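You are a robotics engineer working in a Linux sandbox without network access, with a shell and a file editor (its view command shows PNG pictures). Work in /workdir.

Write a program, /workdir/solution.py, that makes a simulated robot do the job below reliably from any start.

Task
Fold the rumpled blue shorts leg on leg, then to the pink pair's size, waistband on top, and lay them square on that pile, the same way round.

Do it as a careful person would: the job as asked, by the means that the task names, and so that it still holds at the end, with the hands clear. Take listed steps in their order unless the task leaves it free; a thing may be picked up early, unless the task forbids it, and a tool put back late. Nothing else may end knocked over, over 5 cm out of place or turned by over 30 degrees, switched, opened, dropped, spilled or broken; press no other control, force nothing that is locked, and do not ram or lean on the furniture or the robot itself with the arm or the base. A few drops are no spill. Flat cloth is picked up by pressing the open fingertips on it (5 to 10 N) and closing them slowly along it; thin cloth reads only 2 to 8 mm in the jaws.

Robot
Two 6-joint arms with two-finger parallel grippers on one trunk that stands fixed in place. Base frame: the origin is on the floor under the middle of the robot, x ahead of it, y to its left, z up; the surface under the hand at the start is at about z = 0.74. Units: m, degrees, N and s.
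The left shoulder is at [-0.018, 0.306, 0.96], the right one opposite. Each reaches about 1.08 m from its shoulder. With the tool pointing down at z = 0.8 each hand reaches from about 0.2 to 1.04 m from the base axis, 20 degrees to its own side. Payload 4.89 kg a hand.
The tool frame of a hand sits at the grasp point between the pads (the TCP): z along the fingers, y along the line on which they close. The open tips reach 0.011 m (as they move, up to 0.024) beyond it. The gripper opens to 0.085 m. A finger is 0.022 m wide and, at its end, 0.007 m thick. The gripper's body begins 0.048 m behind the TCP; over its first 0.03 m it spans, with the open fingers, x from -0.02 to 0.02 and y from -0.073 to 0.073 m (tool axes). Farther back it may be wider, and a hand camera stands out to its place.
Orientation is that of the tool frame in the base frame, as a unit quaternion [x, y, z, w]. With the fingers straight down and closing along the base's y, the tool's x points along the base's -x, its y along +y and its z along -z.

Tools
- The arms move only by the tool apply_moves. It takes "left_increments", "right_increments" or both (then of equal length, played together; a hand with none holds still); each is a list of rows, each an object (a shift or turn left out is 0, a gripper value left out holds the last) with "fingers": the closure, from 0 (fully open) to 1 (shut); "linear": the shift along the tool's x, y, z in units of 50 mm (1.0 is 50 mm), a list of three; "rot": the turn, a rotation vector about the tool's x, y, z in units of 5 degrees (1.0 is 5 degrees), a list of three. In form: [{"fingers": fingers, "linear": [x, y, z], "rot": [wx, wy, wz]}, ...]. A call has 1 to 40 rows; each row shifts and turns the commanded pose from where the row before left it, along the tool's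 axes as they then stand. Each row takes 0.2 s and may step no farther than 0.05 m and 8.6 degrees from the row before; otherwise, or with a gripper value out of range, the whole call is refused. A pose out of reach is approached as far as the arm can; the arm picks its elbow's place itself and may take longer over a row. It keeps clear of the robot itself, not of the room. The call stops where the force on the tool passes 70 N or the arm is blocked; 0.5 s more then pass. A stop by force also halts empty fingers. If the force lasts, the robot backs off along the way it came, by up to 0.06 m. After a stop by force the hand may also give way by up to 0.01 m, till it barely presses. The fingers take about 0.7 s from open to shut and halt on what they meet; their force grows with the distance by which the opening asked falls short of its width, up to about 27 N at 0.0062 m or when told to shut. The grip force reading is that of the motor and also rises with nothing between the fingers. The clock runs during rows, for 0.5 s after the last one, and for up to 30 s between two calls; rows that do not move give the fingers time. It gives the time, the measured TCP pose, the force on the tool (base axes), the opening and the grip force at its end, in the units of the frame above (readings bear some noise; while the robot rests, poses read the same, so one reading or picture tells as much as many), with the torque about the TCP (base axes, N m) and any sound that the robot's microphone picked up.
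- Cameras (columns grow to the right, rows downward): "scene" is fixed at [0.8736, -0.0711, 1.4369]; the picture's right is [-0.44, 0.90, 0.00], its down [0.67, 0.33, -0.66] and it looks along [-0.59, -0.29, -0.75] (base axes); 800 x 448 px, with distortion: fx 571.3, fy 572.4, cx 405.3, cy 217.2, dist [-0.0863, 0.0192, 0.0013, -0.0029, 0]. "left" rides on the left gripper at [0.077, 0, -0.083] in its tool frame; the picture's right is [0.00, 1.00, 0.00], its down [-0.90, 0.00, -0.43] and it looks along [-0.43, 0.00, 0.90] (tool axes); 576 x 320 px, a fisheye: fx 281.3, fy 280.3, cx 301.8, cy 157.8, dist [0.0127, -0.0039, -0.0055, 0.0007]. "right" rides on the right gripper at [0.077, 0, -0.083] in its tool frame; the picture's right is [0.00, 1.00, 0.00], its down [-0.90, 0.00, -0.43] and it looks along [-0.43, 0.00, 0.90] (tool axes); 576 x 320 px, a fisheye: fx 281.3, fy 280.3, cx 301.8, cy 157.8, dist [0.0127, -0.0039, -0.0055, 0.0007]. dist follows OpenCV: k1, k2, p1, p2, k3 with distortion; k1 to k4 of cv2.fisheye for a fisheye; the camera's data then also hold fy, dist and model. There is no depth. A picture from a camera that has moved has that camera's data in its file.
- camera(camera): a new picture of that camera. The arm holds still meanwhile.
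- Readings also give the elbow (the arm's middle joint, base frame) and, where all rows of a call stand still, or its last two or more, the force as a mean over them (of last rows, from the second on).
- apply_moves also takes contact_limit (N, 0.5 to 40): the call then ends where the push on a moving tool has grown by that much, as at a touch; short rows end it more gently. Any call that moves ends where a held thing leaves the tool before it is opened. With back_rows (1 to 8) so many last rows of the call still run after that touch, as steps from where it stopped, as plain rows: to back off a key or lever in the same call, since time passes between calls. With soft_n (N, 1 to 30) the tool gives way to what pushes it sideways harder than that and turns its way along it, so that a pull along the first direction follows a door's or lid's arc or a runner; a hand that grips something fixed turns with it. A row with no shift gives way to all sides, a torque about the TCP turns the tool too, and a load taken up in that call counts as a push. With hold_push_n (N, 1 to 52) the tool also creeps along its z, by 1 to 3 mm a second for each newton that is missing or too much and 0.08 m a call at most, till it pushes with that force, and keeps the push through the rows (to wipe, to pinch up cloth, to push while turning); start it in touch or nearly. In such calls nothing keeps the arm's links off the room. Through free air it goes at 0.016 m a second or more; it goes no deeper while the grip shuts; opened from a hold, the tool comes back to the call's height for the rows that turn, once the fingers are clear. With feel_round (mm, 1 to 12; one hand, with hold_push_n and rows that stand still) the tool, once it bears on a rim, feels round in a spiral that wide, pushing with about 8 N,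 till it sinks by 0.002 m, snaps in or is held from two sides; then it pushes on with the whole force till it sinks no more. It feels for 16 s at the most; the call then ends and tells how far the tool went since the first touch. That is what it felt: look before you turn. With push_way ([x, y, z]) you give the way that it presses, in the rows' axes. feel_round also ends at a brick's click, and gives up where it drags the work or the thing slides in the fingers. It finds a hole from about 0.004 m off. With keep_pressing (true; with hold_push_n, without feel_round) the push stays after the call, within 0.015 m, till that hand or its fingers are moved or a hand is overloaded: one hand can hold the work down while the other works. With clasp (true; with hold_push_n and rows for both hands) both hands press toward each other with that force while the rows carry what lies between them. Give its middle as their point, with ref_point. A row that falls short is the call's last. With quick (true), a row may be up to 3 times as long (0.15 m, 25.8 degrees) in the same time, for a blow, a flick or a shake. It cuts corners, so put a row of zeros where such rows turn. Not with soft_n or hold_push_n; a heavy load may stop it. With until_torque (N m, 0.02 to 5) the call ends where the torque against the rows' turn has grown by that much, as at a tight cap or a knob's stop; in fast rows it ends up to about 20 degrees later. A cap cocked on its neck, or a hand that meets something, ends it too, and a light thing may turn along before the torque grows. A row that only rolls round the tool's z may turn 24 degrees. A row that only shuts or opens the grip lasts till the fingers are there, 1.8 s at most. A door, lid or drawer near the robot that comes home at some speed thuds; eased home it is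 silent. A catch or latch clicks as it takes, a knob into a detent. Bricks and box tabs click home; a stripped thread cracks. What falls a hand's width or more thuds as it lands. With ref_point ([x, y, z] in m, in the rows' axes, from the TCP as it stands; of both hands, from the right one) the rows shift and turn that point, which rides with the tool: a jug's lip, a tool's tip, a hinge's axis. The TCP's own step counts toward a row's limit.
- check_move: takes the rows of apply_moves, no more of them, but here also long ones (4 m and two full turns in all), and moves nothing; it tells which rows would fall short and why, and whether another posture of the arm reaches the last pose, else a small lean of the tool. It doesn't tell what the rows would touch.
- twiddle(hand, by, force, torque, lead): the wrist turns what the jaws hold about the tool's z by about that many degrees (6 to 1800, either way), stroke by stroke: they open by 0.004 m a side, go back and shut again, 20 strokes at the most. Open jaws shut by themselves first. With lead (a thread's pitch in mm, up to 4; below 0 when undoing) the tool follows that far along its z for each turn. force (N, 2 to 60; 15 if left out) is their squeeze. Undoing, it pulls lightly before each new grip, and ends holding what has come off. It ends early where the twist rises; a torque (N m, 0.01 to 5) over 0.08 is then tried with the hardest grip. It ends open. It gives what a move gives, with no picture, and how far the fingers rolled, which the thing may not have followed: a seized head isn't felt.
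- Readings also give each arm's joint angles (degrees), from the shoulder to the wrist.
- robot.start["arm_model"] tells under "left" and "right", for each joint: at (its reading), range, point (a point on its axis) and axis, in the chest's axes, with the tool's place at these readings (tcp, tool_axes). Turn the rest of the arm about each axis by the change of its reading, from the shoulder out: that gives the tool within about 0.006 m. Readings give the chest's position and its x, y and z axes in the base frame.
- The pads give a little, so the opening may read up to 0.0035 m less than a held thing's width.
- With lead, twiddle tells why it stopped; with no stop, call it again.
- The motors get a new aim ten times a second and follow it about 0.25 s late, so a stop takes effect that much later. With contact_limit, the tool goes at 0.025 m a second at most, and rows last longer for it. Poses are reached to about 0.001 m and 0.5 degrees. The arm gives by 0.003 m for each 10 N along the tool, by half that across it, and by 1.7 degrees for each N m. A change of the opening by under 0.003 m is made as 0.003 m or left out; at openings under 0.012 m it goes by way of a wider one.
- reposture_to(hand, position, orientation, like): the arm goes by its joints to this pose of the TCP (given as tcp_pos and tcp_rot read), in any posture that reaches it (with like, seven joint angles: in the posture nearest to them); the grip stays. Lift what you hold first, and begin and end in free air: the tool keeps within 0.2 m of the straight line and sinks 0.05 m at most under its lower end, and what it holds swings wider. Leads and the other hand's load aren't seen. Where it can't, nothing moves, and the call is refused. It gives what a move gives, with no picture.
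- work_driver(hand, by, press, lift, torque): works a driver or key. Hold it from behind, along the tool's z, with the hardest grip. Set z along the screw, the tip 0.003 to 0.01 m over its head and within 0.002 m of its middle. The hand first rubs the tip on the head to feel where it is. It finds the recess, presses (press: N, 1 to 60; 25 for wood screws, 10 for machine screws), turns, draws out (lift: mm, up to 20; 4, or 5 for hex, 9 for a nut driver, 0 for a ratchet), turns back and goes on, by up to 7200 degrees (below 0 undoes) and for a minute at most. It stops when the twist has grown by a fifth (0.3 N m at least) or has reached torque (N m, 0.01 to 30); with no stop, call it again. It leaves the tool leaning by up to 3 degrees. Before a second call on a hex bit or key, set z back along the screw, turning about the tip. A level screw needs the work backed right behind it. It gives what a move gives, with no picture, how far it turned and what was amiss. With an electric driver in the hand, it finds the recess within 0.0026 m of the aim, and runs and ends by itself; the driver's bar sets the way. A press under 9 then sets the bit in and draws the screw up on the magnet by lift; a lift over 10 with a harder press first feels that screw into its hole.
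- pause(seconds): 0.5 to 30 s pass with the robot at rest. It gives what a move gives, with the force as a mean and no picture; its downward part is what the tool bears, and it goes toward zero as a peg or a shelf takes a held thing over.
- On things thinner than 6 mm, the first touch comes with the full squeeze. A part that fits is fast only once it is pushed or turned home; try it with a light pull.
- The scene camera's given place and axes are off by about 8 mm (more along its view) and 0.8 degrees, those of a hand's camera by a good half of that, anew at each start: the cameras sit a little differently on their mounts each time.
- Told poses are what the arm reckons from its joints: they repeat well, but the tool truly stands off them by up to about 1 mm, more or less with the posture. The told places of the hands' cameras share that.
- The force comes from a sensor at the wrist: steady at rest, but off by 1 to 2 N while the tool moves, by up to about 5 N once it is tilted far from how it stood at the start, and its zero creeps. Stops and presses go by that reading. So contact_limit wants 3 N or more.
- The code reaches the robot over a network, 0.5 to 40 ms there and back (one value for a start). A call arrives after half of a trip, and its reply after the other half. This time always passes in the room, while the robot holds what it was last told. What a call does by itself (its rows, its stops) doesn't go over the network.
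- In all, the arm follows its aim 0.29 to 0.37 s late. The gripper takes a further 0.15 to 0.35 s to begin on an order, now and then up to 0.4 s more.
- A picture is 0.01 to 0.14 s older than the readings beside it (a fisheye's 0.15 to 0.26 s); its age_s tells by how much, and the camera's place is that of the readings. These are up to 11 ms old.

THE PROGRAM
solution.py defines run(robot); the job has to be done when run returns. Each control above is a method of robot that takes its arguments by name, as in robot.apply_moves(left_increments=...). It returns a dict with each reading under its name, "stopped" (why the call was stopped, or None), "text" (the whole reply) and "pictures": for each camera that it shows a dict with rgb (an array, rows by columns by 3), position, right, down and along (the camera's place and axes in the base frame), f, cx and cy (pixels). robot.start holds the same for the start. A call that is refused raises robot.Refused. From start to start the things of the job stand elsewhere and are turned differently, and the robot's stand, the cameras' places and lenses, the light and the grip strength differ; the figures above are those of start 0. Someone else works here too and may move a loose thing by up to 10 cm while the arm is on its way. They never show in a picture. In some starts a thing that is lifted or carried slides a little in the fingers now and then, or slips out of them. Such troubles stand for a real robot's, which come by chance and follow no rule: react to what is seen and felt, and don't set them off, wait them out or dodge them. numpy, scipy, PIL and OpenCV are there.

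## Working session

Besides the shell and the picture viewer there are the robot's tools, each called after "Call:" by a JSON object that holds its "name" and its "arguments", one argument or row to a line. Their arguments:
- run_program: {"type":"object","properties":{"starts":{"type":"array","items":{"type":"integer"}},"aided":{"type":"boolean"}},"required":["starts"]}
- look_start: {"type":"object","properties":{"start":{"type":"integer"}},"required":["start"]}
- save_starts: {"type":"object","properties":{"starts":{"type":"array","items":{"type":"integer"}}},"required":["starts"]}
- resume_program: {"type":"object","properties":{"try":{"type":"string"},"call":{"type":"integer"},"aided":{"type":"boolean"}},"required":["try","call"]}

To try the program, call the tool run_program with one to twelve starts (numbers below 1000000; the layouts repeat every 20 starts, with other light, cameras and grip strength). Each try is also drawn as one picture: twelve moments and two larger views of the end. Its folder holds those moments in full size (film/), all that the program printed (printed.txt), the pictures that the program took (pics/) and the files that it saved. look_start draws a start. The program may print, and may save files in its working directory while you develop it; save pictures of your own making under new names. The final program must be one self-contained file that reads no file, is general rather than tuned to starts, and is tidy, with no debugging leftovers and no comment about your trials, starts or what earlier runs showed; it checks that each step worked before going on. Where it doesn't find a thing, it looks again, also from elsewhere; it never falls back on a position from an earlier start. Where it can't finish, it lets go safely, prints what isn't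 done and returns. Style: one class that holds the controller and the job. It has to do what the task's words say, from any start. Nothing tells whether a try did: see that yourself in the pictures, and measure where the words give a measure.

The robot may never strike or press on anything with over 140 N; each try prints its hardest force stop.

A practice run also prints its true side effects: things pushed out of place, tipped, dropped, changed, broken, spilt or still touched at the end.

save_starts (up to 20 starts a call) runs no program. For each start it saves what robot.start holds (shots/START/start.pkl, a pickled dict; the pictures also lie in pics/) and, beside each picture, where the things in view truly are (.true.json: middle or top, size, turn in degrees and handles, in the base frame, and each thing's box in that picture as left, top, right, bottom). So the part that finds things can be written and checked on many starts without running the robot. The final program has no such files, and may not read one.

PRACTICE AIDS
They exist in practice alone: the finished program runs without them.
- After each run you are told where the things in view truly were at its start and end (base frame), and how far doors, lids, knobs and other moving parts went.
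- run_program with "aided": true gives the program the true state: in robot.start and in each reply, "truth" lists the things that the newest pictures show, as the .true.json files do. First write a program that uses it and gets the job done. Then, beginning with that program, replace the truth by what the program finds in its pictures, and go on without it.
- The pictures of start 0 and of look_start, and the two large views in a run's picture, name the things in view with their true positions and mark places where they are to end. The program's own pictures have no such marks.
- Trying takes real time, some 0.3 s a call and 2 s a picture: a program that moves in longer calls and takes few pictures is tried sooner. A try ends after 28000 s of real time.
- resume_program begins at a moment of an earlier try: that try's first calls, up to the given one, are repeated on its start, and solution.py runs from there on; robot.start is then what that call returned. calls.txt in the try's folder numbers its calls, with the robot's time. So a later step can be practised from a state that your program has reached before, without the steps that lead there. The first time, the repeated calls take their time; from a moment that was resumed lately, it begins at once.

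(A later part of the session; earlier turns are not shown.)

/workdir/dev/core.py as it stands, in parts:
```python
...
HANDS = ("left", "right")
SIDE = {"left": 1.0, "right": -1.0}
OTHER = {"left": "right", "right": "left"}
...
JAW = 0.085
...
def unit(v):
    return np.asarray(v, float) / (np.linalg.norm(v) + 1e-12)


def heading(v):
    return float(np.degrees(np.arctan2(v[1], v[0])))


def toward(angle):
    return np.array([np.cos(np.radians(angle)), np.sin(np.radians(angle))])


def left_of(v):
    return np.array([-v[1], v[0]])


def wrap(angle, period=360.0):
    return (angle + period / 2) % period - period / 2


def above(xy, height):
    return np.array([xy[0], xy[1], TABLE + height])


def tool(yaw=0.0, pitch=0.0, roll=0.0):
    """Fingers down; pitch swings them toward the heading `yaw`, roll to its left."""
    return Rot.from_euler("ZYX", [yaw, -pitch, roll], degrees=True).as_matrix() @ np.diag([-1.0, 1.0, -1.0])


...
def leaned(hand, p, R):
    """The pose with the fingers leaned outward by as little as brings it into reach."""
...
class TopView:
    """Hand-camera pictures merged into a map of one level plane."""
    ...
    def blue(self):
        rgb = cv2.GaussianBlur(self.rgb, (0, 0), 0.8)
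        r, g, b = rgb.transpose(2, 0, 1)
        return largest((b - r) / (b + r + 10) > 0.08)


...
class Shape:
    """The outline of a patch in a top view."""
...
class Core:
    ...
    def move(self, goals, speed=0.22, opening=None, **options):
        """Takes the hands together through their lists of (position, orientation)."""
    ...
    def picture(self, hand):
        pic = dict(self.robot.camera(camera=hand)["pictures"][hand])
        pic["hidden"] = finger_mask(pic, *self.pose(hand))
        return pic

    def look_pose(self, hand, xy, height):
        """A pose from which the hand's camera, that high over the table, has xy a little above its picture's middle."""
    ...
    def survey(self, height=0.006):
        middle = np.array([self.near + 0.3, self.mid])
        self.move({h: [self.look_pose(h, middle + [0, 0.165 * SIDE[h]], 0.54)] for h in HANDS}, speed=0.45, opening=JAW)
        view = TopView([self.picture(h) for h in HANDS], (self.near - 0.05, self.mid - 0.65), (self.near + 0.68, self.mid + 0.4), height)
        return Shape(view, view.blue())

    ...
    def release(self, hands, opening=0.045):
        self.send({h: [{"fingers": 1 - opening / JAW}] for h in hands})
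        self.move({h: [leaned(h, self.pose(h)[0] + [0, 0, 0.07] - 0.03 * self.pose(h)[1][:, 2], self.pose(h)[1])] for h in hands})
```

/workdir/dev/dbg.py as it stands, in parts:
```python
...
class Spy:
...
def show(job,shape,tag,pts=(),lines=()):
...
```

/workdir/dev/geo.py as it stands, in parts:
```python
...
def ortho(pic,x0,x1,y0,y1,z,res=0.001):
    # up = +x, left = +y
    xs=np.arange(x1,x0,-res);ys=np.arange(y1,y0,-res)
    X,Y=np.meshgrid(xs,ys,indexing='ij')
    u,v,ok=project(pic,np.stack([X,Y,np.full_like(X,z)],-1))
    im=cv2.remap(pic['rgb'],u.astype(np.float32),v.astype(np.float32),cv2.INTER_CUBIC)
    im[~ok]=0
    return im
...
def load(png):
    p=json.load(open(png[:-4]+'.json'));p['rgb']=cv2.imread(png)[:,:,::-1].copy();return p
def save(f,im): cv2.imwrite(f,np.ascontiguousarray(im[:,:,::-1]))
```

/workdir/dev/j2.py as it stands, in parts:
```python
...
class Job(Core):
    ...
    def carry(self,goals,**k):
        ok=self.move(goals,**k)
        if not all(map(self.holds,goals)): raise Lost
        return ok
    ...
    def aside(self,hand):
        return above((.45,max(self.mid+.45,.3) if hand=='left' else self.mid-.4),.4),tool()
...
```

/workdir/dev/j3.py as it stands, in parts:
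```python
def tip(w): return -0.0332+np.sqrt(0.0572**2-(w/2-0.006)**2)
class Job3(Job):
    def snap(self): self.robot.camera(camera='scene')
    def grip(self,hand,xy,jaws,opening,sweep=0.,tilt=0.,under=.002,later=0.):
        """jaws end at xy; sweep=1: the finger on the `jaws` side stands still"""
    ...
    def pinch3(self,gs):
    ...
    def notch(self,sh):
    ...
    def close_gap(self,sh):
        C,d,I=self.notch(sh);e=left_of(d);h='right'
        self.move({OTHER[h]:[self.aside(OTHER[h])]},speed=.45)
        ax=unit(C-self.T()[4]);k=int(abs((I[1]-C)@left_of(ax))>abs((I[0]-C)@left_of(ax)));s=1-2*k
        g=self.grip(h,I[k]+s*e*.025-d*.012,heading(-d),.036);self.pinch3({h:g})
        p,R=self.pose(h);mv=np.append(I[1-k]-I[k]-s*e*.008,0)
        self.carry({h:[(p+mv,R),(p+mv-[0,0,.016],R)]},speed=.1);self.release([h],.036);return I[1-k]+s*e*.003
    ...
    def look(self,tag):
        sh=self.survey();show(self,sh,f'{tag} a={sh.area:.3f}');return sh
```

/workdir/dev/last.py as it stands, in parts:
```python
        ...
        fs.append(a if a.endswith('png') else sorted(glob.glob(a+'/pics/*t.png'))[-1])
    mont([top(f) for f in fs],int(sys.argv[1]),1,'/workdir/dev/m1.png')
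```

```bash
cd /workdir && cat > dev/j4.py <<'E'
class Job4(Job3):
    def m2(self,sh,M):
        N=self.T()[4];d=unit(M-N);e=left_of(d)
        hh='left' if M[1]<.05 else 'right';wh=OTHER[hh];turn=wrap(90*SIDE[hh]-heading(d))
        src={wh:N+d*.02,hh:M-d*.02}
        gs={wh:self.grip(wh,src[wh],heading(e),.04,later=turn),hh:self.grip(hh,src[hh],heading(e),.05,later=turn)}
        self.pinch3(gs)
        c0=(src[wh]+src[hh])/2;w0=np.linalg.norm(src[hh]-src[wh])
        P=lambda c,z,t=1,w=w0:{h:leaned(h,above(c+toward(heading(src[hh]-src[wh])+turn*t)*w/2*(1 if h==hh else -1),z),tool(gs[h]['yaw']+turn*t)) for h in HANDS}
        go=lambda seq,**k:self.carry({h:[q[h] for q in seq] for h in HANDS},**k)
        u=np.array([SIDE[hh],0.]);c1=np.array([max(self.near+.22,.56),self.mid]);a=c1-u*.18
        go([P(c0,.15,0),P(c0,.27,.1),P(c0,.33,.3),P(c0*.7+a*.3,.33,.55),P(c0*.4+a*.6,.33,.8),P(a,.33)],speed=.18)
        w=w0+.008;go([P(a,.33,1,w)])
        go([P(a+u*.05,.27,1,w),P(a+u*.15,.2,1,w),P(a+u*.37,.032,1,w)],speed=.16)
        self.release(HANDS,.04)
    def frame(self,sh):
        T=self.T();N=T[4];W=T[2:4].mean(0);e=unit(W-N);d=unit(sh.centre-(N+W)/2);d=left_of(e)*np.sign(left_of(e)@d)
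        o=sh.outline-N;u,v=o@e,o@d;k=(u<.04)&(v>.03)&(v<.26);c=np.polyfit(v[k],u[k],1)
        N=N+e*c[1];d=unit(d+e*c[0]);e=left_of(d)*np.sign(left_of(d)@e)
        return N,d,e
    def see_pile(self,tag):
        h='right'
        self.move({h:[self.look_pose(h,(self.px+.07,self.py+.04),.42)]},speed=.45,opening=JAW)
        view=TopView([self.picture(h)],(self.px-.22,self.py-.24),(self.px+.26,self.py+.26),.045)
        sh=Shape(view,view.blue());c=np.array([self.px,self.py]);a=toward(1)*.139;b=toward(91)*.1585
        q=sh.points-c
        show(self,sh,f'{tag} {np.ptp(q[:,0]):.3f}x{np.ptp(q[:,1]):.3f} {self.robot.truth["top_z"]}',lines=[[c+a+b,c+a-b,c-a-b,c-a+b]]);return sh
    def lift_fold(self,sh,u=.165,v=.275):
        N,d,e=self.frame(sh);m=N+d*v+e*u;show(self,sh,'strip',[m,N])
        h='right';self.move({'left':[self.aside('left')]},speed=.45)
        turn=wrap(180-heading(d))
        g=self.grip(h,m,heading(d),.065,under=.004,later=turn);self.pinch3({h:g})
        self.carry({h:[(above(m,.15),g['R'])]},speed=.15);self.snap()
        self.carry({h:[(above(m,.34),g['R'])]},speed=.15);self.snap()
        return tool(g['yaw']+turn)
    def put(self,R,u):
        h='right';end=np.array([self.px-.137+.02,self.py+.153-u]);R=Rot.from_euler('x',-6,degrees=True).as_matrix()@R
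        self.carry({h:[leaned(h,above(end+[.3,0],.35),R)]},speed=.15);self.snap()
        self.carry({h:[leaned(h,above(end+[.29,0],.31),R),(above(end+[.14,0],.17),R),(above(end,.075),R)]},speed=.12)
        self.release([h],.05)
def setup(robot,cls):
    robot=Spy(robot);j=cls(robot)
    j.px,j.py=.472,-.566
    j.near,j.mid=j.px-.21,j.py+.50
    return j
E
cat > dev/e10.py <<'E'
def run(robot):
    j=setup(robot,Job4)
    M=j.close_gap(j.survey());j.m2(None,M)
    R=j.lift_fold(j.survey(),.165);j.put(R,.165);j.see_pile('end');j.snap()
E
cat > dev/v.py <<'E'
import cv2,glob,sys,numpy as np
d=glob.glob(f'runs/{sys.argv[1]}*')[0]
ims=[cv2.imread(f) for f in sorted(glob.glob(d+'/v*.png'))]
ims=[cv2.resize(i,None,fx=320/i.shape[0],fy=320/i.shape[0],interpolation=cv2.INTER_AREA if i.shape[0]>320 else cv2.INTER_CUBIC) for i in ims]
ims+=[cv2.resize(cv2.imread(f),(571,320),interpolation=cv2.INTER_AREA)[:,80:420] for f in sorted(glob.glob(d+'/pics/*scene.png')) if '000_' not in f]
rows=[[]]
for i in ims:
    if sum(k.shape[1] for k in rows[-1])+i.shape[1]>1500: rows.append([])
    rows[-1].append(i)
rows=[np.hstack(r) for r in rows];W=max(r.shape[1] for r in rows)
cv2.imwrite('dev/m1.png',np.vstack([np.pad(r,((0,0),(0,W-r.shape[1]),(0,0))) for r in rows]))
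if len(sys.argv)>2:
  for l in open(d+'/log.txt'):
    if not l.startswith('    T') and 'camera' not in l: print(l.rstrip()[:260].replace(', ',','))
E
cat dev/core.py dev/dbg.py dev/j2.py dev/j3.py dev/j4.py dev/e10.py > solution.py && python3 -c "import solution"
```

```text
(no output)
```

Call:
{"name": "resume_program", "arguments": {
  "try": "010_start2",
  "call": 69,
  "aided": true
}}

```text
start 2: the program ran to its end; ended at 205 s after 41 calls; force stops 0; side effects: none; picture: runs/016_start2/film.png
truly, at the start (base frame, m): blue shorts middle [0.498, -0.071, 0.762], its own corners (two of the hem, then the upper outer ends) [[0.49, -0.089, 0.741], [0.55, 0.008, 0.741], [0.418, -0.067, 0.778], [0.595, -0.037, 0.741]], the middle of its top edge [0.542, -0.026, 0.741], 28% lying open; white miniature middle [0.519, 0.307, 0.768], turned -84.0 degrees; orange miniature middle [0.583, 0.307, 0.768], turned -95.0 degrees; teal miniature middle [0.455, 0.307, 0.768], turned -86.0 degrees; folded pink shorts middle [0.472, -0.566, 0.764], turned -89.0 degrees; red miniature middle [0.519, 0.371, 0.768], turned -89.0 degrees; blue miniature middle [0.583, 0.371, 0.768], turned -87.0 degrees; purple miniature middle [0.455, 0.371, 0.768], turned -91.0 degrees; folded grey shorts middle [0.454, -0.58, 0.748], turned -91.0 degrees; ribboned lid middle [0.352, 0.37, 0.769], turned 0.0 degrees; pink miniature middle [0.519, 0.435, 0.768], turned -94.0 degrees; green miniature middle [0.583, 0.435, 0.768], turned -92.0 degrees; yellow miniature middle [0.455, 0.435, 0.768], turned -96.0 degrees
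truly, at the end (base frame, m): blue shorts middle [0.466, -0.57, 0.79], its own corners (two of the hem, then the upper outer ends) [[0.528, -0.645, 0.777], [0.471, -0.583, 0.774], [0.608, -0.668, 0.753], [0.571, -0.649, 0.78]], the middle of its top edge [0.648, -0.49, 0.773], 27% lying open; folded pink shorts middle [0.472, -0.566, 0.764], turned -89.0 degrees; folded grey shorts middle [0.454, -0.58, 0.748], turned -91.0 degrees; purple miniature middle [0.455, 0.371, 0.768], turned -91.0 degrees; ribboned lid middle [0.352, 0.37, 0.769], turned 0.0 degrees; yellow miniature middle [0.455, 0.435, 0.768], turned -96.0 degrees; red miniature middle [0.519, 0.371, 0.768], turned -89.0 degrees; teal miniature middle [0.455, 0.307, 0.768], turned -86.0 degrees; pink miniature middle [0.519, 0.435, 0.768], turned -94.0 degrees; white miniature middle [0.519, 0.307, 0.768], turned -84.0 degrees; blue miniature middle [0.583, 0.371, 0.768], turned -87.0 degrees; green miniature middle [0.583, 0.435, 0.768], turned -92.0 degrees; orange miniature middle [0.583, 0.307, 0.768], turned -95.0 degrees
```

```bash
cd /workdir && python3 dev/v.py 016 l | tail -18
```

```text
[17 t=161.3 r=137] right=2 | r [0.361,-0.053,0.785] F[0.1,0.2,-0.5] w3.5 g24
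[18 t=166.3 r=158] left=22 right=22 | l [0.379,0.144,1.069] F[0.2,-1.4,-1.1] w2.3 g24 | r [0.382,-0.277,1.068] F[-0.4,1.7,-1.1] w3.5 g24
[19 t=167.1 r=161] left=1 right=1 | l [0.38,0.148,1.071] F[-0.4,-2.2,-0.7] w2.3 g24 | r [0.38,-0.28,1.07] F[0.0,1.8,-1.5] w3.5 g24
[20 t=170.9 r=180] left=16 right=16 | l [0.749,0.148,0.772] F[-1.3,-0.5,4.5] w2.7 g23 | r [0.751,-0.28,0.774] F[-1.0,0.5,1.8] w3.5 g24
[21 t=173.3 r=190] left=1 right=1 | l [0.75,0.148,0.771] F[-0.2,-0.2,0.7] w41.0 g0 | r [0.751,-0.28,0.773] F[-0.3,-0.2,0.6] w39.8 g0
[22 t=175.3 r=194] left=3 right=3 | l [0.749,0.148,0.869] F[0.2,-0.6,0.6] w40.6 g0 | r [0.75,-0.28,0.873] F[-0.4,0.1,-0.3] w39.8 g0
[23 t=177.3 r=195] left=6 right=6 quick=True | l [0.577,0.098,1.175] F[-0.1,0.1,-0.2] w85.0 g0 | r [0.576,-0.232,1.175] F[-0.1,0.9,0.5] w85.0 g0
[26 t=178.8 r=198] left=4 quick=True | l [0.45,0.384,1.141] F[-0.5,-0.9,0.5] w85.0 g0
[27 t=180.6 r=199] right=6 quick=True | r [0.571,-0.038,0.792] F[-0.4,0.0,0.9] w65.1 g0
[28 t=181.8 r=205] right=3 | r [0.572,-0.038,0.762] F[-0.6,0.0,3.8] w65.5 g0
[29 t=187.5 r=230] right=19 | r [0.572,-0.039,0.787] F[0.3,-0.3,-0.5] w6.6 g15
[30 t=188.9 r=236] right=4 | r [0.572,-0.038,0.89] F[0.1,-0.1,-1.6] w6.6 g15
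[32 t=190.9 r=248] right=7 | r [0.572,-0.037,1.08] F[-0.3,-0.3,-2.6] w6.6 g15
[34 t=195.4 r=264] right=19 | r [0.654,-0.579,1.089] F[0.0,0.3,-2.6] w6.6 g15
[36 t=199.8 r=285] right=19 | r [0.353,-0.579,0.818] F[2.9,0.3,1.6] w7.0 g16
[37 t=201.3 r=291] right=1 | r [0.353,-0.579,0.816] F[-0.3,0.2,0.4] w49.5 g0
[38 t=202.5 r=296] right=3 | r [0.353,-0.576,0.916] F[-0.1,-0.2,-0.2] w49.9 g0
[39 t=205.2 r=297] right=6 quick=True | r [0.563,-0.527,1.056] F[0.0,1.0,0.5] w84.6 g0
```

View /workdir/dev/m1.png

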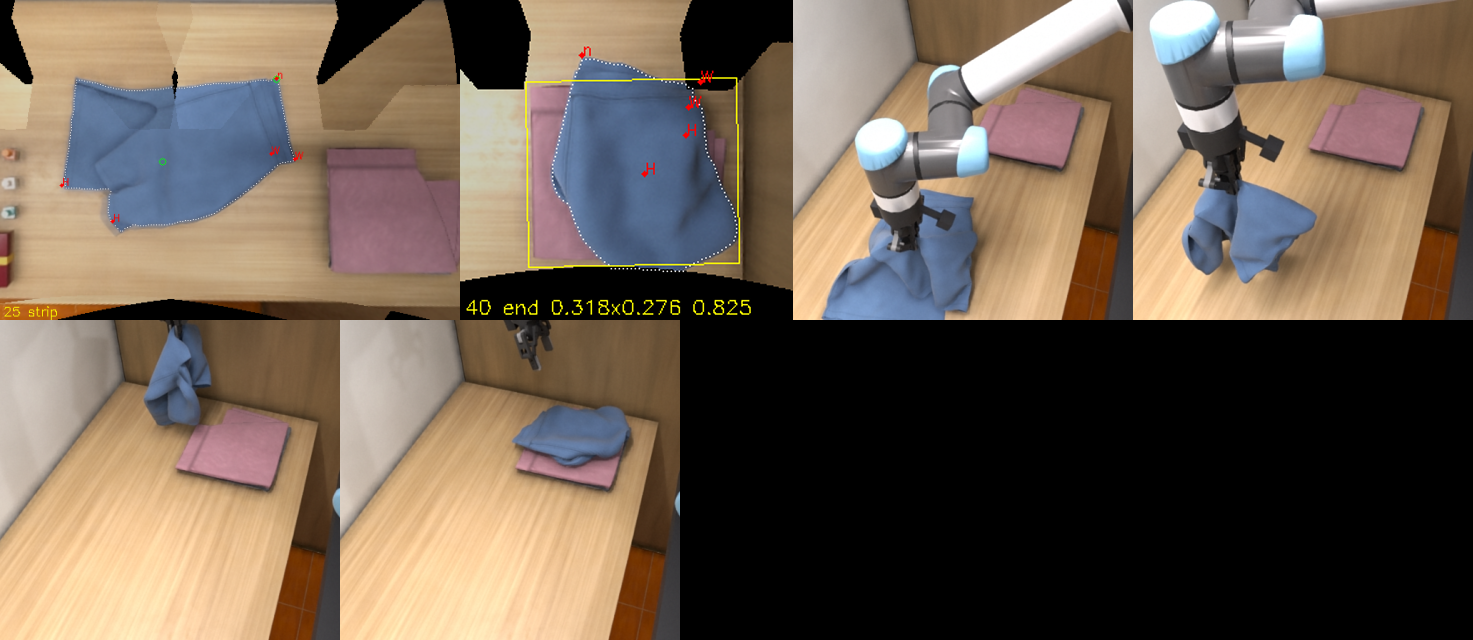

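```bash
cd /workdir && ls runs/010_start2/pics | tail -12; python3 - <<'E'
import cv2,glob,numpy as np
im=cv2.imread('runs/010_start2/film.png');print(im.shape)
a=im[int(im.shape[0]*.6):];a=cv2.resize(a,None,fx=1152/a.shape[1],fy=1152/a.shape[1])
f=sorted(glob.glob('runs/010_start2/pics/*.png'))
b=np.hstack([cv2.imread(f[-3]),cv2.imread(f[-4])])
cv2.imwrite('dev/m2.png',np.vstack([a,b]))
E
```

```text
120_left.json
120_left.png
121_right.json
121_right.png
133_right.json
133_right.png
137_left.json
137_left.png
141_right.json
141_right.png
145_right.json
145_right.png
(1000, 1280, 3)
```

View /workdir/dev/m2.png

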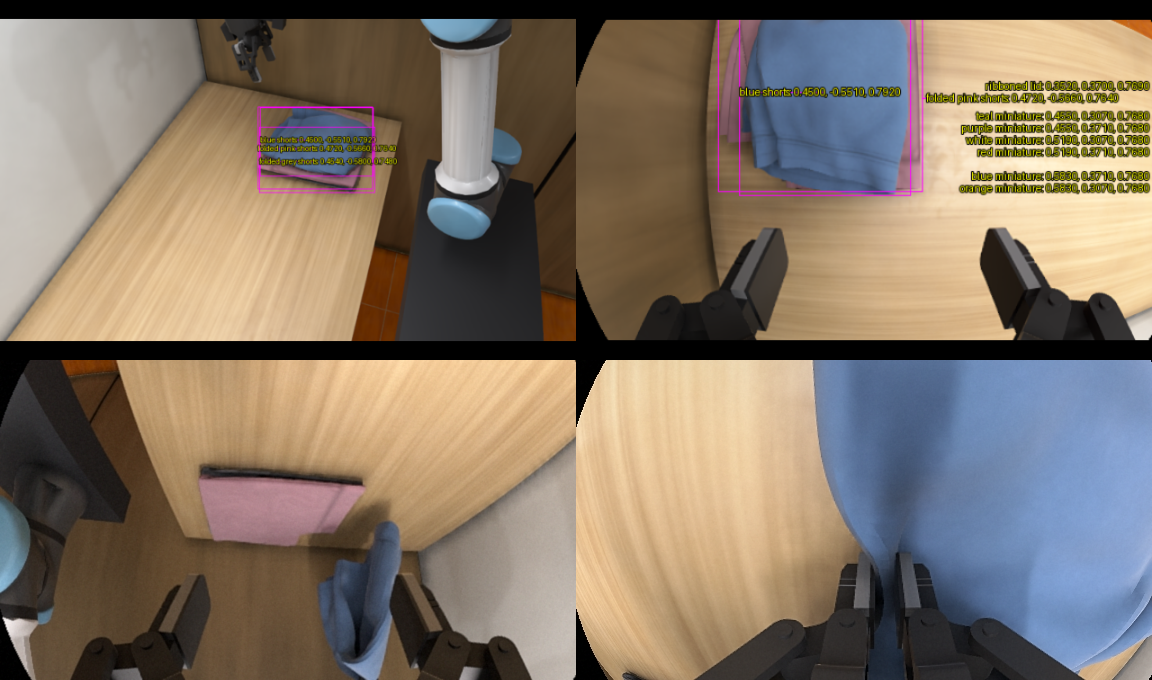

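```bash
cd /workdir && cat >> dev/j4.py <<'E'
class Job5(Job4):
    def m3(self,sh,tilt=28):
        C,d,I=self.notch(sh);N=self.T()[4];d=unit(C-N);e=left_of(d)
        hh='left' if C[1]<.05 else 'right';wh=OTHER[hh]
        src={wh:N+d*.02,hh:C-d*.016};show(self,sh,'flat',list(src.values()))
        gs={h:self.grip(h,src[h],heading(e),.045) for h in HANDS}
        self.pinch3(gs)
        c0=(src[wh]+src[hh])/2;w0=np.linalg.norm(src[hh]-src[wh]);t=np.radians(tilt)
        def P(s,z,t):
            zc=z-w0*np.sin(t);sc=s-max(.03-zc,0)
            return {wh:(above(c0-d*w0/2*np.cos(t)-e*s,z),gs[wh]['R']),hh:(above(c0+d*w0/2*np.cos(t)-e*sc,max(zc,.03)),gs[hh]['R'])}
        go=lambda seq,**k:self.carry({h:[leaned(h,*q[h]) for q in seq] for h in HANDS},**k)
        D=.31*np.cos(t)+.43*np.sin(t)+.04
        go([P(0,.2,t),P(0,.33,t)],speed=.18);self.snap()
        go([P(0,D+.03,t),P(-D/2,D+.03,t)],speed=.18);self.snap()
        z1=.03+w0*np.sin(t)
        go([P(-D/2+.12,D-.09,t),P(D/2-z1+.03,z1,t),P(D/2,.03,t)],speed=.16)
        self.release(HANDS,.045)
E
cat > dev/e10.py <<'E'
def run(robot):
    j=setup(robot,Job5)
    j.m3(j.survey());j.look('strip')
E
cat dev/core.py dev/dbg.py dev/j2.py dev/j3.py dev/j4.py dev/e10.py > solution.py && python3 -c "import solution"
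```

```text
(no output)
```

Call:
{"name": "resume_program", "arguments": {
  "try": "010_start2",
  "call": 69,
  "aided": true
}}

```text
start 2: the program ran to its end; ended at 154 s after 18 calls; force stops 0; side effects: none; picture: runs/017_start2/film.png
truly, at the start (base frame, m): blue shorts middle [0.498, -0.071, 0.762], its own corners (two of the hem, then the upper outer ends) [[0.49, -0.089, 0.741], [0.55, 0.008, 0.741], [0.418, -0.067, 0.778], [0.595, -0.037, 0.741]], the middle of its top edge [0.542, -0.026, 0.741], 28% lying open; white miniature middle [0.519, 0.307, 0.768], turned -84.0 degrees; orange miniature middle [0.583, 0.307, 0.768], turned -95.0 degrees; teal miniature middle [0.455, 0.307, 0.768], turned -86.0 degrees; folded pink shorts middle [0.472, -0.566, 0.764], turned -89.0 degrees; red miniature middle [0.519, 0.371, 0.768], turned -89.0 degrees; blue miniature middle [0.583, 0.371, 0.768], turned -87.0 degrees; purple miniature middle [0.455, 0.371, 0.768], turned -91.0 degrees; folded grey shorts middle [0.454, -0.58, 0.748], turned -91.0 degrees; ribboned lid middle [0.352, 0.37, 0.769], turned 0.0 degrees; pink miniature middle [0.519, 0.435, 0.768], turned -94.0 degrees; green miniature middle [0.583, 0.435, 0.768], turned -92.0 degrees; yellow miniature middle [0.455, 0.435, 0.768], turned -96.0 degrees
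truly, at the end (base frame, m): blue shorts middle [0.516, -0.098, 0.749], its own corners (two of the hem, then the upper outer ends) [[0.671, 0.11, 0.741], [0.675, 0.117, 0.749], [0.297, -0.141, 0.77], [0.289, -0.16, 0.745]], the middle of its top edge [0.358, -0.306, 0.746], 46% lying open
```

```bash
cd /workdir && python3 dev/v.py 017 l | tail -8
```

```text
[7 t=135.2 r=54] left=16 right=16 | l [0.602,-0.041,0.784] F[-0.1,-0.1,-0.5] w5.9 g8 | r [0.35,-0.047,0.786] F[-0.6,0.7,-0.8] w3.9 g8
[8 t=137.1 r=62] left=2 right=2 | l [0.602,-0.041,0.784] F[-0.3,-0.3,-0.4] w4.7 g24 | r [0.35,-0.047,0.785] F[-0.7,0.7,-0.4] w3.1 g24
[9 t=139.6 r=73] left=9 right=9 | l [0.588,-0.042,0.952] F[-1.3,-0.1,0.2] w4.7 g23 | r [0.364,-0.047,1.07] F[0.6,0.5,-1.6] w3.1 g24
[11 t=143.0 r=90] left=14 right=14 | l [0.581,0.216,1.167] F[-0.5,-1.2,-0.3] w4.7 g24 | r [0.358,0.211,1.286] F[0.2,-0.5,-1.2] w2.7 g24
[13 t=148.7 r=118] left=25 right=25 | l [0.592,-0.179,0.771] F[-0.2,-0.1,3.5] w4.7 g23 | r [0.374,-0.3,0.77] F[1.0,3.0,7.2] w2.7 g24
[14 t=151.2 r=127] left=1 right=1 | l [0.592,-0.179,0.771] F[-0.8,-0.6,1.0] w44.9 g0 | r [0.374,-0.301,0.771] F[-0.4,0.3,0.5] w44.9 g0
[15 t=152.4 r=132] left=3 right=3 | l [0.593,-0.179,0.87] F[0.6,-0.4,-0.1] w44.9 g0 | r [0.375,-0.3,0.868] F[-0.4,0.8,0.0] w44.9 g0
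[16 t=154.3 r=133] left=5 right=5 quick=True | l [0.576,0.098,1.177] F[0.1,-0.4,-1.0] w84.6 g0 | r [0.578,-0.232,1.174] F[0.2,-0.1,0.1] w84.6 g0
```

View /workdir/dev/m1.png

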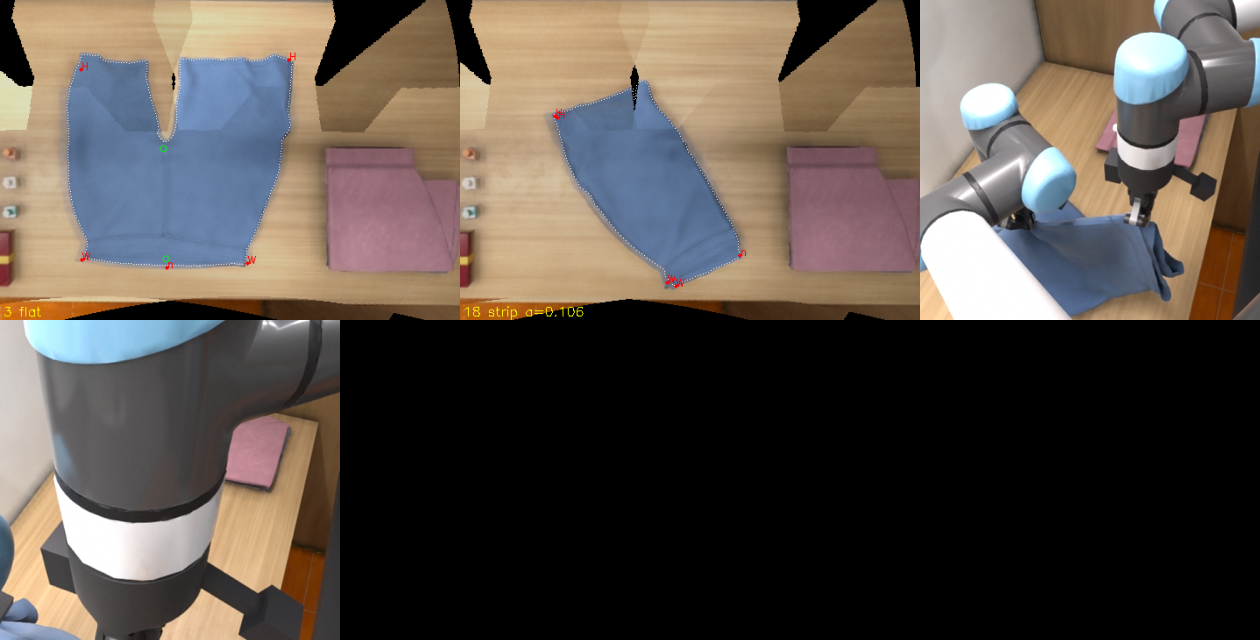

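```bash
cd /workdir && python3 - <<'E'
import cv2,glob,numpy as np
a=cv2.imread('runs/017_start2/v018_strip.png')[70:350,80:360];a=cv2.resize(a,(640,640),interpolation=cv2.INTER_CUBIC)
f=sorted(glob.glob('runs/017_start2/pics/*.png'))
b=np.vstack([cv2.imread(f[-1]),cv2.imread(f[-2])])
cv2.imwrite('dev/m2.png',np.hstack([a,b]))
E
```

```text
(no output)
```

View /workdir/dev/m2.png

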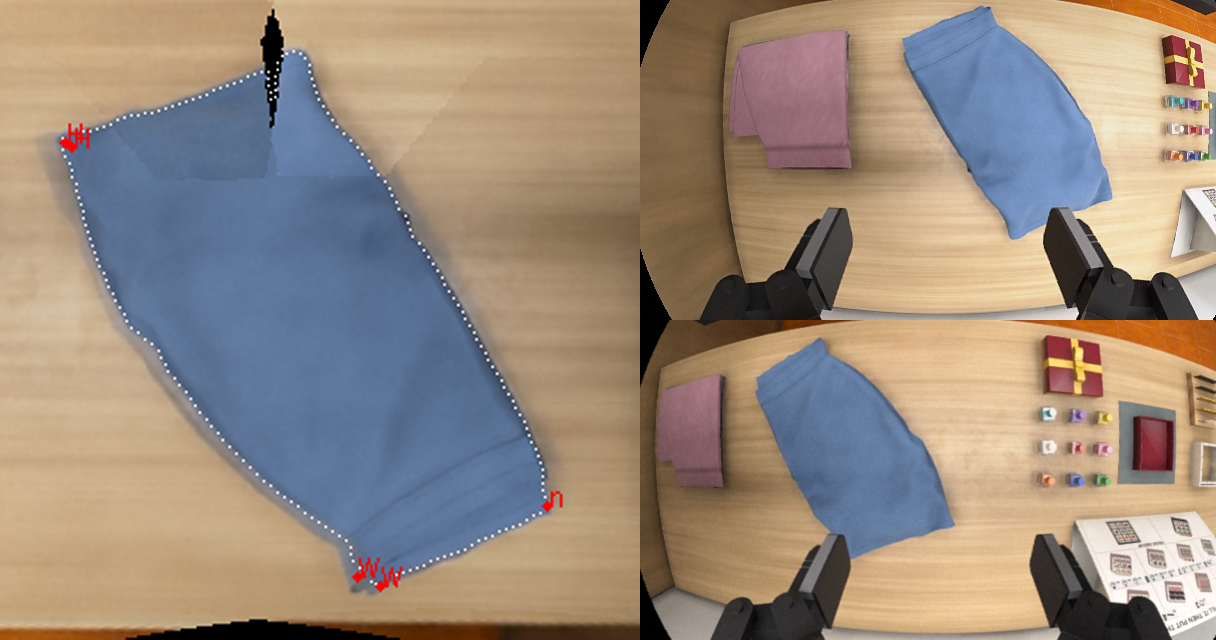

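```bash
cd /workdir && cat dev/geo.py | head -50; python3 - <<'E'
import re,glob,numpy as np,ast
rows=[]
for f in glob.glob('runs/01*/log.txt'):
    for l in open(f):
        m=re.match(r'    T (\[\[.*?\]\]) (\[.*?\]) ([\d.]+) top ([\d.]+)',l)
        if m:
            c=np.array(ast.literal_eval(m[1]));n=np.array(ast.literal_eval(m[2]))
            if float(m[3])>.85:
                D=lambda a,b:round(float(np.linalg.norm(a-b)),3)
                rows.append((float(m[3]),f[5:16],D(c[0],c[1]),D(c[2],c[3]),D(c[0],n),D(c[1],n),D(c[0],c[2]),D(c[0],c[3]),D(c[1],c[2]),D(c[1],c[3])))
seen=set()
for r in sorted(rows,reverse=True):
    if r[1] not in seen: print(r);seen.add(r[1])
E
```

```text
import numpy as np,cv2,json,pickle
def project(pic,P):
    d=np.asarray(P,float)-np.asarray(pic['position'])
    x=d@np.asarray(pic['right']);y=d@np.asarray(pic['down']);z=d@np.asarray(pic['along'])
    k=np.asarray(pic.get('dist',[0]*5))
    if pic.get('model')=='fisheye':
        r=np.hypot(x,y)+1e-12;t=np.arctan2(r,z);t2=t*t
        td=t*(1+t2*(k[0]+t2*(k[1]+t2*(k[2]+t2*k[3]))))
        a,b=x/r*td,y/r*td;ok=t<1.05
    else:
        ok=z>0.05;z=np.where(ok,z,1);a0,b0=x/z,y/z;r2=a0*a0+b0*b0
        g=1+r2*(k[0]+r2*(k[1]+r2*k[4]))
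        a=a0*g+2*k[2]*a0*b0+k[3]*(r2+2*a0*a0);b=b0*g+k[2]*(r2+2*b0*b0)+2*k[3]*a0*b0
        ok&=r2<1.2
    u=pic['f']*a+pic['cx'];v=pic.get('fy',pic['f'])*b+pic['cy']
    h,w=pic['rgb'].shape[:2]
    return u,v,ok&(u>=0)&(u<=w-1)&(v>=0)&(v<=h-1)
def ortho(pic,x0,x1,y0,y1,z,res=0.001):
    # up = +x, left = +y
    xs=np.arange(x1,x0,-res);ys=np.arange(y1,y0,-res)
    X,Y=np.meshgrid(xs,ys,indexing='ij')
    u,v,ok=project(pic,np.stack([X,Y,np.full_like(X,z)],-1))
    im=cv2.remap(pic['rgb'],u.astype(np.float32),v.astype(np.float32),cv2.INTER_CUBIC)
    im[~ok]=0
    return im
def grid(im,x0,x1,y0,y1,res=0.001,step=0.1):
    im=im.copy()
    for x in np.arange(np.ceil(x0/step)*step,x1,step):
        r=int(round((x1-x)/res));im[min(r,im.shape[0]-1),::4]=255;cv2.putText(im,f'{x:.2f}',(2,r-2),0,0.4,(255,255,0),1)
    for y in np.arange(np.ceil(y0/step)*step,y1,step):
        c=int(round((y1-y)/res));im[::4,min(c,im.shape[1]-1)]=255;cv2.putText(im,f'{y:.2f}',(c+2,12),0,0.4,(255,255,0),1)
    return im
def load(png):
    p=json.load(open(png[:-4]+'.json'));p['rgb']=cv2.imread(png)[:,:,::-1].copy();return p
def save(f,im): cv2.imwrite(f,np.ascontiguousarray(im[:,:,::-1]))
(0.93, '010_start3/', 0.506, 0.352, 0.505, 0.552, 0.591, 0.426, 0.466, 0.635)
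(0.92, '010_start9/', 0.531, 0.337, 0.475, 0.551, 0.56, 0.395, 0.453, 0.636)
(0.9, '010_start7/', 0.457, 0.341, 0.488, 0.521, 0.546, 0.424, 0.416, 0.605)
(0.89, '010_start4/', 0.439, 0.37, 0.54, 0.383, 0.643, 0.471, 0.338, 0.482)
(0.88, '010_start0/', 0.456, 0.377, 0.45, 0.473, 0.566, 0.385, 0.406, 0.581)
(0.87, '017_start2/', 0.475, 0.377, 0.55, 0.492, 0.656, 0.474, 0.434, 0.583)
(0.87, '016_start2/', 0.475, 0.377, 0.549, 0.492, 0.656, 0.474, 0.434, 0.583)
(0.87, '014_start2/', 0.475, 0.377, 0.549, 0.492, 0.656, 0.474, 0.434, 0.583)
(0.87, '012_start2/', 0.475, 0.377, 0.549, 0.492, 0.656, 0.474, 0.434, 0.583)
(0.87, '011_start2/', 0.475, 0.377, 0.549, 0.492, 0.656, 0.474, 0.434, 0.583)
(0.87, '010_start2/', 0.477, 0.378, 0.55, 0.495, 0.656, 0.474, 0.436, 0.586)
(0.87, '010_start11', 0.446, 0.341, 0.43, 0.536, 0.526, 0.402, 0.474, 0.642)
(0.86, '010_start5/', 0.424, 0.339, 0.413, 0.547, 0.487, 0.364, 0.462, 0.624)
```

```bash
cd /workdir && python3 - <<'E'
import sys;sys.path.insert(0,'dev')
from geo import *
import glob
f=sorted(glob.glob('runs/017_start2/pics/*right.png'))
p=load(f[-1]);px,py=.472,-.566
a=ortho(p,px-.2,px+.2,py-.22,py+.2,.766,.0008)
for s in(-1,1):
    a[int((.2+s*.139)/.0008),::3]=255;a[::3,int((.2+s*.1585)/.0008)]=255
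# best flat states
ims=[a]
for r in ('010_start3','010_start9'):
    im=cv2.imread(sorted(glob.glob(f'runs/{r}/v*flat.png'))[-1])[20:345,30:370,::-1];ims.append(cv2.resize(im,(523,a.shape[0]),interpolation=cv2.INTER_CUBIC))
save('dev/m2.png',np.hstack(ims))
E
```

```text
(no output)
```

View /workdir/dev/m2.png

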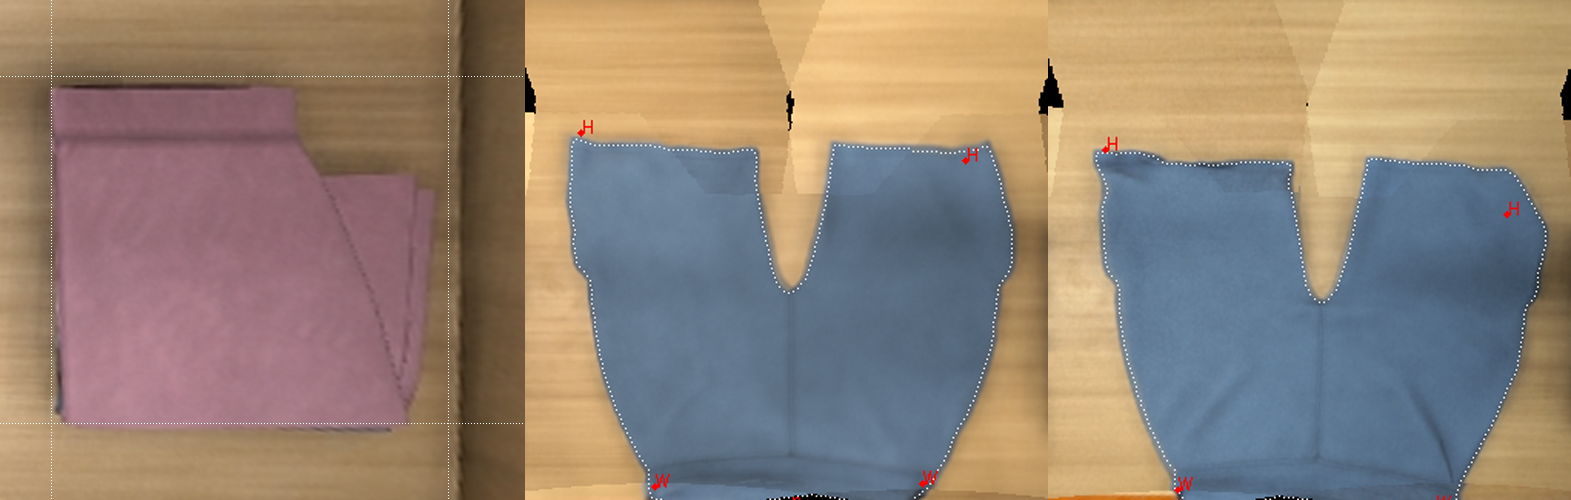

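```bash
cd /workdir
cat >> dev/j4.py <<'E'
    def grip2(self,xy,yaw,pitch,opening,under):
        R=tool(yaw,pitch)
        f=lambda w: above(xy,under+.011*abs(np.sin(np.radians(pitch))))-tip(w)*R[:,2]
        return dict(at=f,R=R,yaw=yaw,opening=opening,p=f(0))
    def lift2(self,sh,u=.115,v=.275,skew=0):
        N,d,e=self.frame(sh);m=N+d*v+e*u
        e2=toward(heading(e)-skew);q=sh.points-m;k=m+e2*((q[np.abs(q@left_of(e2))<.01]@e2).max()-.025)
        show(self,sh,'strip',[m,N,k]);a=heading(e2)
        gs={'right':self.grip2(m,a,4,.065,.004),'left':self.grip2(k,a-180,22,.065,.004)}
        self.pinch3(gs)
        up=lambda z:{h:[(gs[h]['p']+[0,0,z],gs[h]['R'])] for h in HANDS}
        self.carry(up(.13),speed=.15);self.snap();self.carry(up(.3),speed=.15);self.snap()
        self.release(['left'],.05);self.move({'left':[leaned('left',above(k+e*.3,.38),tool(a-180,22))]},speed=.3);self.snap()
        self.carry({'right':[leaned('right',above(m+(np.array([self.px+.16,self.py+.1])-m)*t,.35),tool(a+(-90-a)*t)) for t in (.33,.66,1)]},speed=.15);self.snap()
    def put2(self,u,path):
        h='right';end=np.array([self.px-.137+.02,self.py+.153-u]);R=tool(-90,6)
        self.carry({h:[leaned(h,above(end+[x,y],z),R) for x,y,z in path]},speed=.12)
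        self.release([h],.05)
    def see_pile(self,tag):
        h='right'
        self.move({h:[self.look_pose(h,(self.px+.03,self.py+.04),.48)]},speed=.45,opening=JAW)
        view=TopView([self.picture(h)],(self.px-.22,self.py-.22),(self.px+.22,self.py+.22),.045)
        sh=Shape(view,view.blue());c=np.array([self.px,self.py]);a=toward(1)*.139;b=toward(91)*.1585
        q=sh.points-c
        show(self,sh,f'{tag} {np.ptp(q[:,0]):.3f}x{np.ptp(q[:,1]):.3f} {self.robot.truth["top_z"]}'.replace('0.','.'),lines=[[c+a+b,c+a-b,c-a-b,c-a+b]]);return sh
E
cat > dev/e10.py <<'E'
def run(robot):
    j=setup(robot,Job5)
    j.lift2(j.survey());j.put2(.125,[(.28,0,.35),(.27,0,.32),(.21,-.02,.26),(.18,-.055,.23),(.12,-.05,.17),(0,0,.075)]);j.see_pile('end');j.snap()
E
cat dev/core.py dev/dbg.py dev/j2.py dev/j3.py dev/j4.py dev/e10.py > solution.py && python3 -c "import solution"; tail -5 runs/017_start2/calls.txt
```

```text
83 151.2 s apply_moves
84 152.4 s apply_moves
85 154.3 s apply_moves
86 154.3 s camera
87 154.3 s camera
```

Call:
{"name": "resume_program", "arguments": {
  "try": "017_start2",
  "call": 84,
  "aided": true
}}

```text
start 2: the program ran to its end; ended at 189 s after 23 calls; force stops 0; side effects: none; picture: runs/018_start2/film.png
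truly, at the start (base frame, m): blue shorts middle [0.498, -0.071, 0.762], its own corners (two of the hem, then the upper outer ends) [[0.49, -0.089, 0.741], [0.55, 0.008, 0.741], [0.418, -0.067, 0.778], [0.595, -0.037, 0.741]], the middle of its top edge [0.542, -0.026, 0.741], 28% lying open; white miniature middle [0.519, 0.307, 0.768], turned -84.0 degrees; orange miniature middle [0.583, 0.307, 0.768], turned -95.0 degrees; teal miniature middle [0.455, 0.307, 0.768], turned -86.0 degrees; folded pink shorts middle [0.472, -0.566, 0.764], turned -89.0 degrees; red miniature middle [0.519, 0.371, 0.768], turned -89.0 degrees; blue miniature middle [0.583, 0.371, 0.768], turned -87.0 degrees; purple miniature middle [0.455, 0.371, 0.768], turned -91.0 degrees; folded grey shorts middle [0.454, -0.58, 0.748], turned -91.0 degrees; ribboned lid middle [0.352, 0.37, 0.769], turned 0.0 degrees; pink miniature middle [0.519, 0.435, 0.768], turned -94.0 degrees; green miniature middle [0.583, 0.435, 0.768], turned -92.0 degrees; yellow miniature middle [0.455, 0.435, 0.768], turned -96.0 degrees
truly, at the end (base frame, m): blue shorts middle [0.463, -0.559, 0.79], its own corners (two of the hem, then the upper outer ends) [[0.532, -0.646, 0.781], [0.503, -0.587, 0.773], [0.575, -0.649, 0.799], [0.601, -0.633, 0.771]], the middle of its top edge [0.627, -0.478, 0.781], 25% lying open; folded pink shorts middle [0.472, -0.566, 0.764], turned -89.0 degrees; ribboned lid middle [0.352, 0.37, 0.769], turned 0.0 degrees; folded grey shorts middle [0.454, -0.58, 0.748], turned -91.0 degrees; teal miniature middle [0.455, 0.307, 0.768], turned -86.0 degrees; purple miniature middle [0.455, 0.371, 0.768], turned -91.0 degrees; white miniature middle [0.519, 0.307, 0.768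], turned -84.0 degrees; yellow miniature middle [0.455, 0.435, 0.768], turned -96.0 degrees; red miniature middle [0.519, 0.371, 0.768], turned -89.0 degrees; pink miniature middle [0.519, 0.435, 0.768], turned -94.0 degrees; orange miniature middle [0.583, 0.307, 0.768], turned -95.0 degrees; blue miniature middle [0.583, 0.371, 0.768], turned -87.0 degrees
```

```bash
cd /workdir && python3 dev/v.py 018 l | tail -16
```

```text
[1 t=154.0 r=1] left=5 right=5 quick=True | l [0.576,0.098,1.178] F[-0.1,-0.3,0.0] w84.6 g0 | r [0.578,-0.232,1.174] F[-0.9,0.2,0.1] w84.6 g0
[4 t=156.6 r=4] right=9 left=9 quick=True | l [0.487,0.019,0.795] F[1.2,0.2,1.1] w64.7 g0 | r [0.545,-0.084,0.793] F[-0.4,0.4,0.7] w65.5 g0
[5 t=157.9 r=8] right=3 left=3 | l [0.491,0.016,0.765] F[0.4,-0.4,4.4] w65.1 g1 | r [0.548,-0.086,0.763] F[-0.1,0.4,3.2] w65.9 g1
[6 t=159.9 r=16] right=4 hold_push_n=7 | r [0.548,-0.086,0.763] F[-0.4,0.7,6.8] w64.7 g2
[7 t=165.1 r=44] right=19 left=19 | l [0.49,0.018,0.79] F[1.2,-0.7,0.1] w6.6 g19 | r [0.548,-0.086,0.786] F[-0.4,0.7,-0.2] w10.9 g17
[8 t=166.7 r=52] left=4 right=4 | l [0.489,0.019,0.9] F[1.8,-0.4,0.4] w6.6 g19 | r [0.548,-0.085,0.898] F[-0.5,1.0,-1.5] w10.9 g17
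[10 t=168.6 r=61] left=6 right=6 | l [0.489,0.019,1.07] F[1.7,-0.9,0.3] w6.6 g19 | r [0.548,-0.086,1.068] F[-0.3,0.6,-2.2] w10.9 g18
[12 t=170.0 r=66] left=1 | l [0.489,0.019,1.071] F[1.5,-0.4,1.4] w49.5 g0
[13 t=171.2 r=70] left=3 | l [0.483,0.028,1.168] F[0.8,0.4,1.1] w49.5 g0
[14 t=172.9 r=75] left=5 quick=True | l [0.347,0.272,1.12] F[1.7,-0.8,1.6] w49.5 g0
[16 t=179.0 r=100] right=27 | r [0.631,-0.467,1.09] F[-0.1,0.5,-2.0] w6.2 g7
[18 t=184.2 r=124] right=23 | r [0.357,-0.536,0.815] F[2.9,-1.8,4.2] w8.2 g10
[19 t=186.1 r=134] right=1 | r [0.357,-0.536,0.815] F[0.0,-0.4,0.3] w49.9 g0
[20 t=187.3 r=139] right=3 | r [0.357,-0.534,0.914] F[0.2,0.1,0.0] w50.3 g0
[21 t=189.1 r=141] right=6 quick=True | r [0.521,-0.527,1.115] F[-0.1,0.2,0.5] w85.0 g0
```

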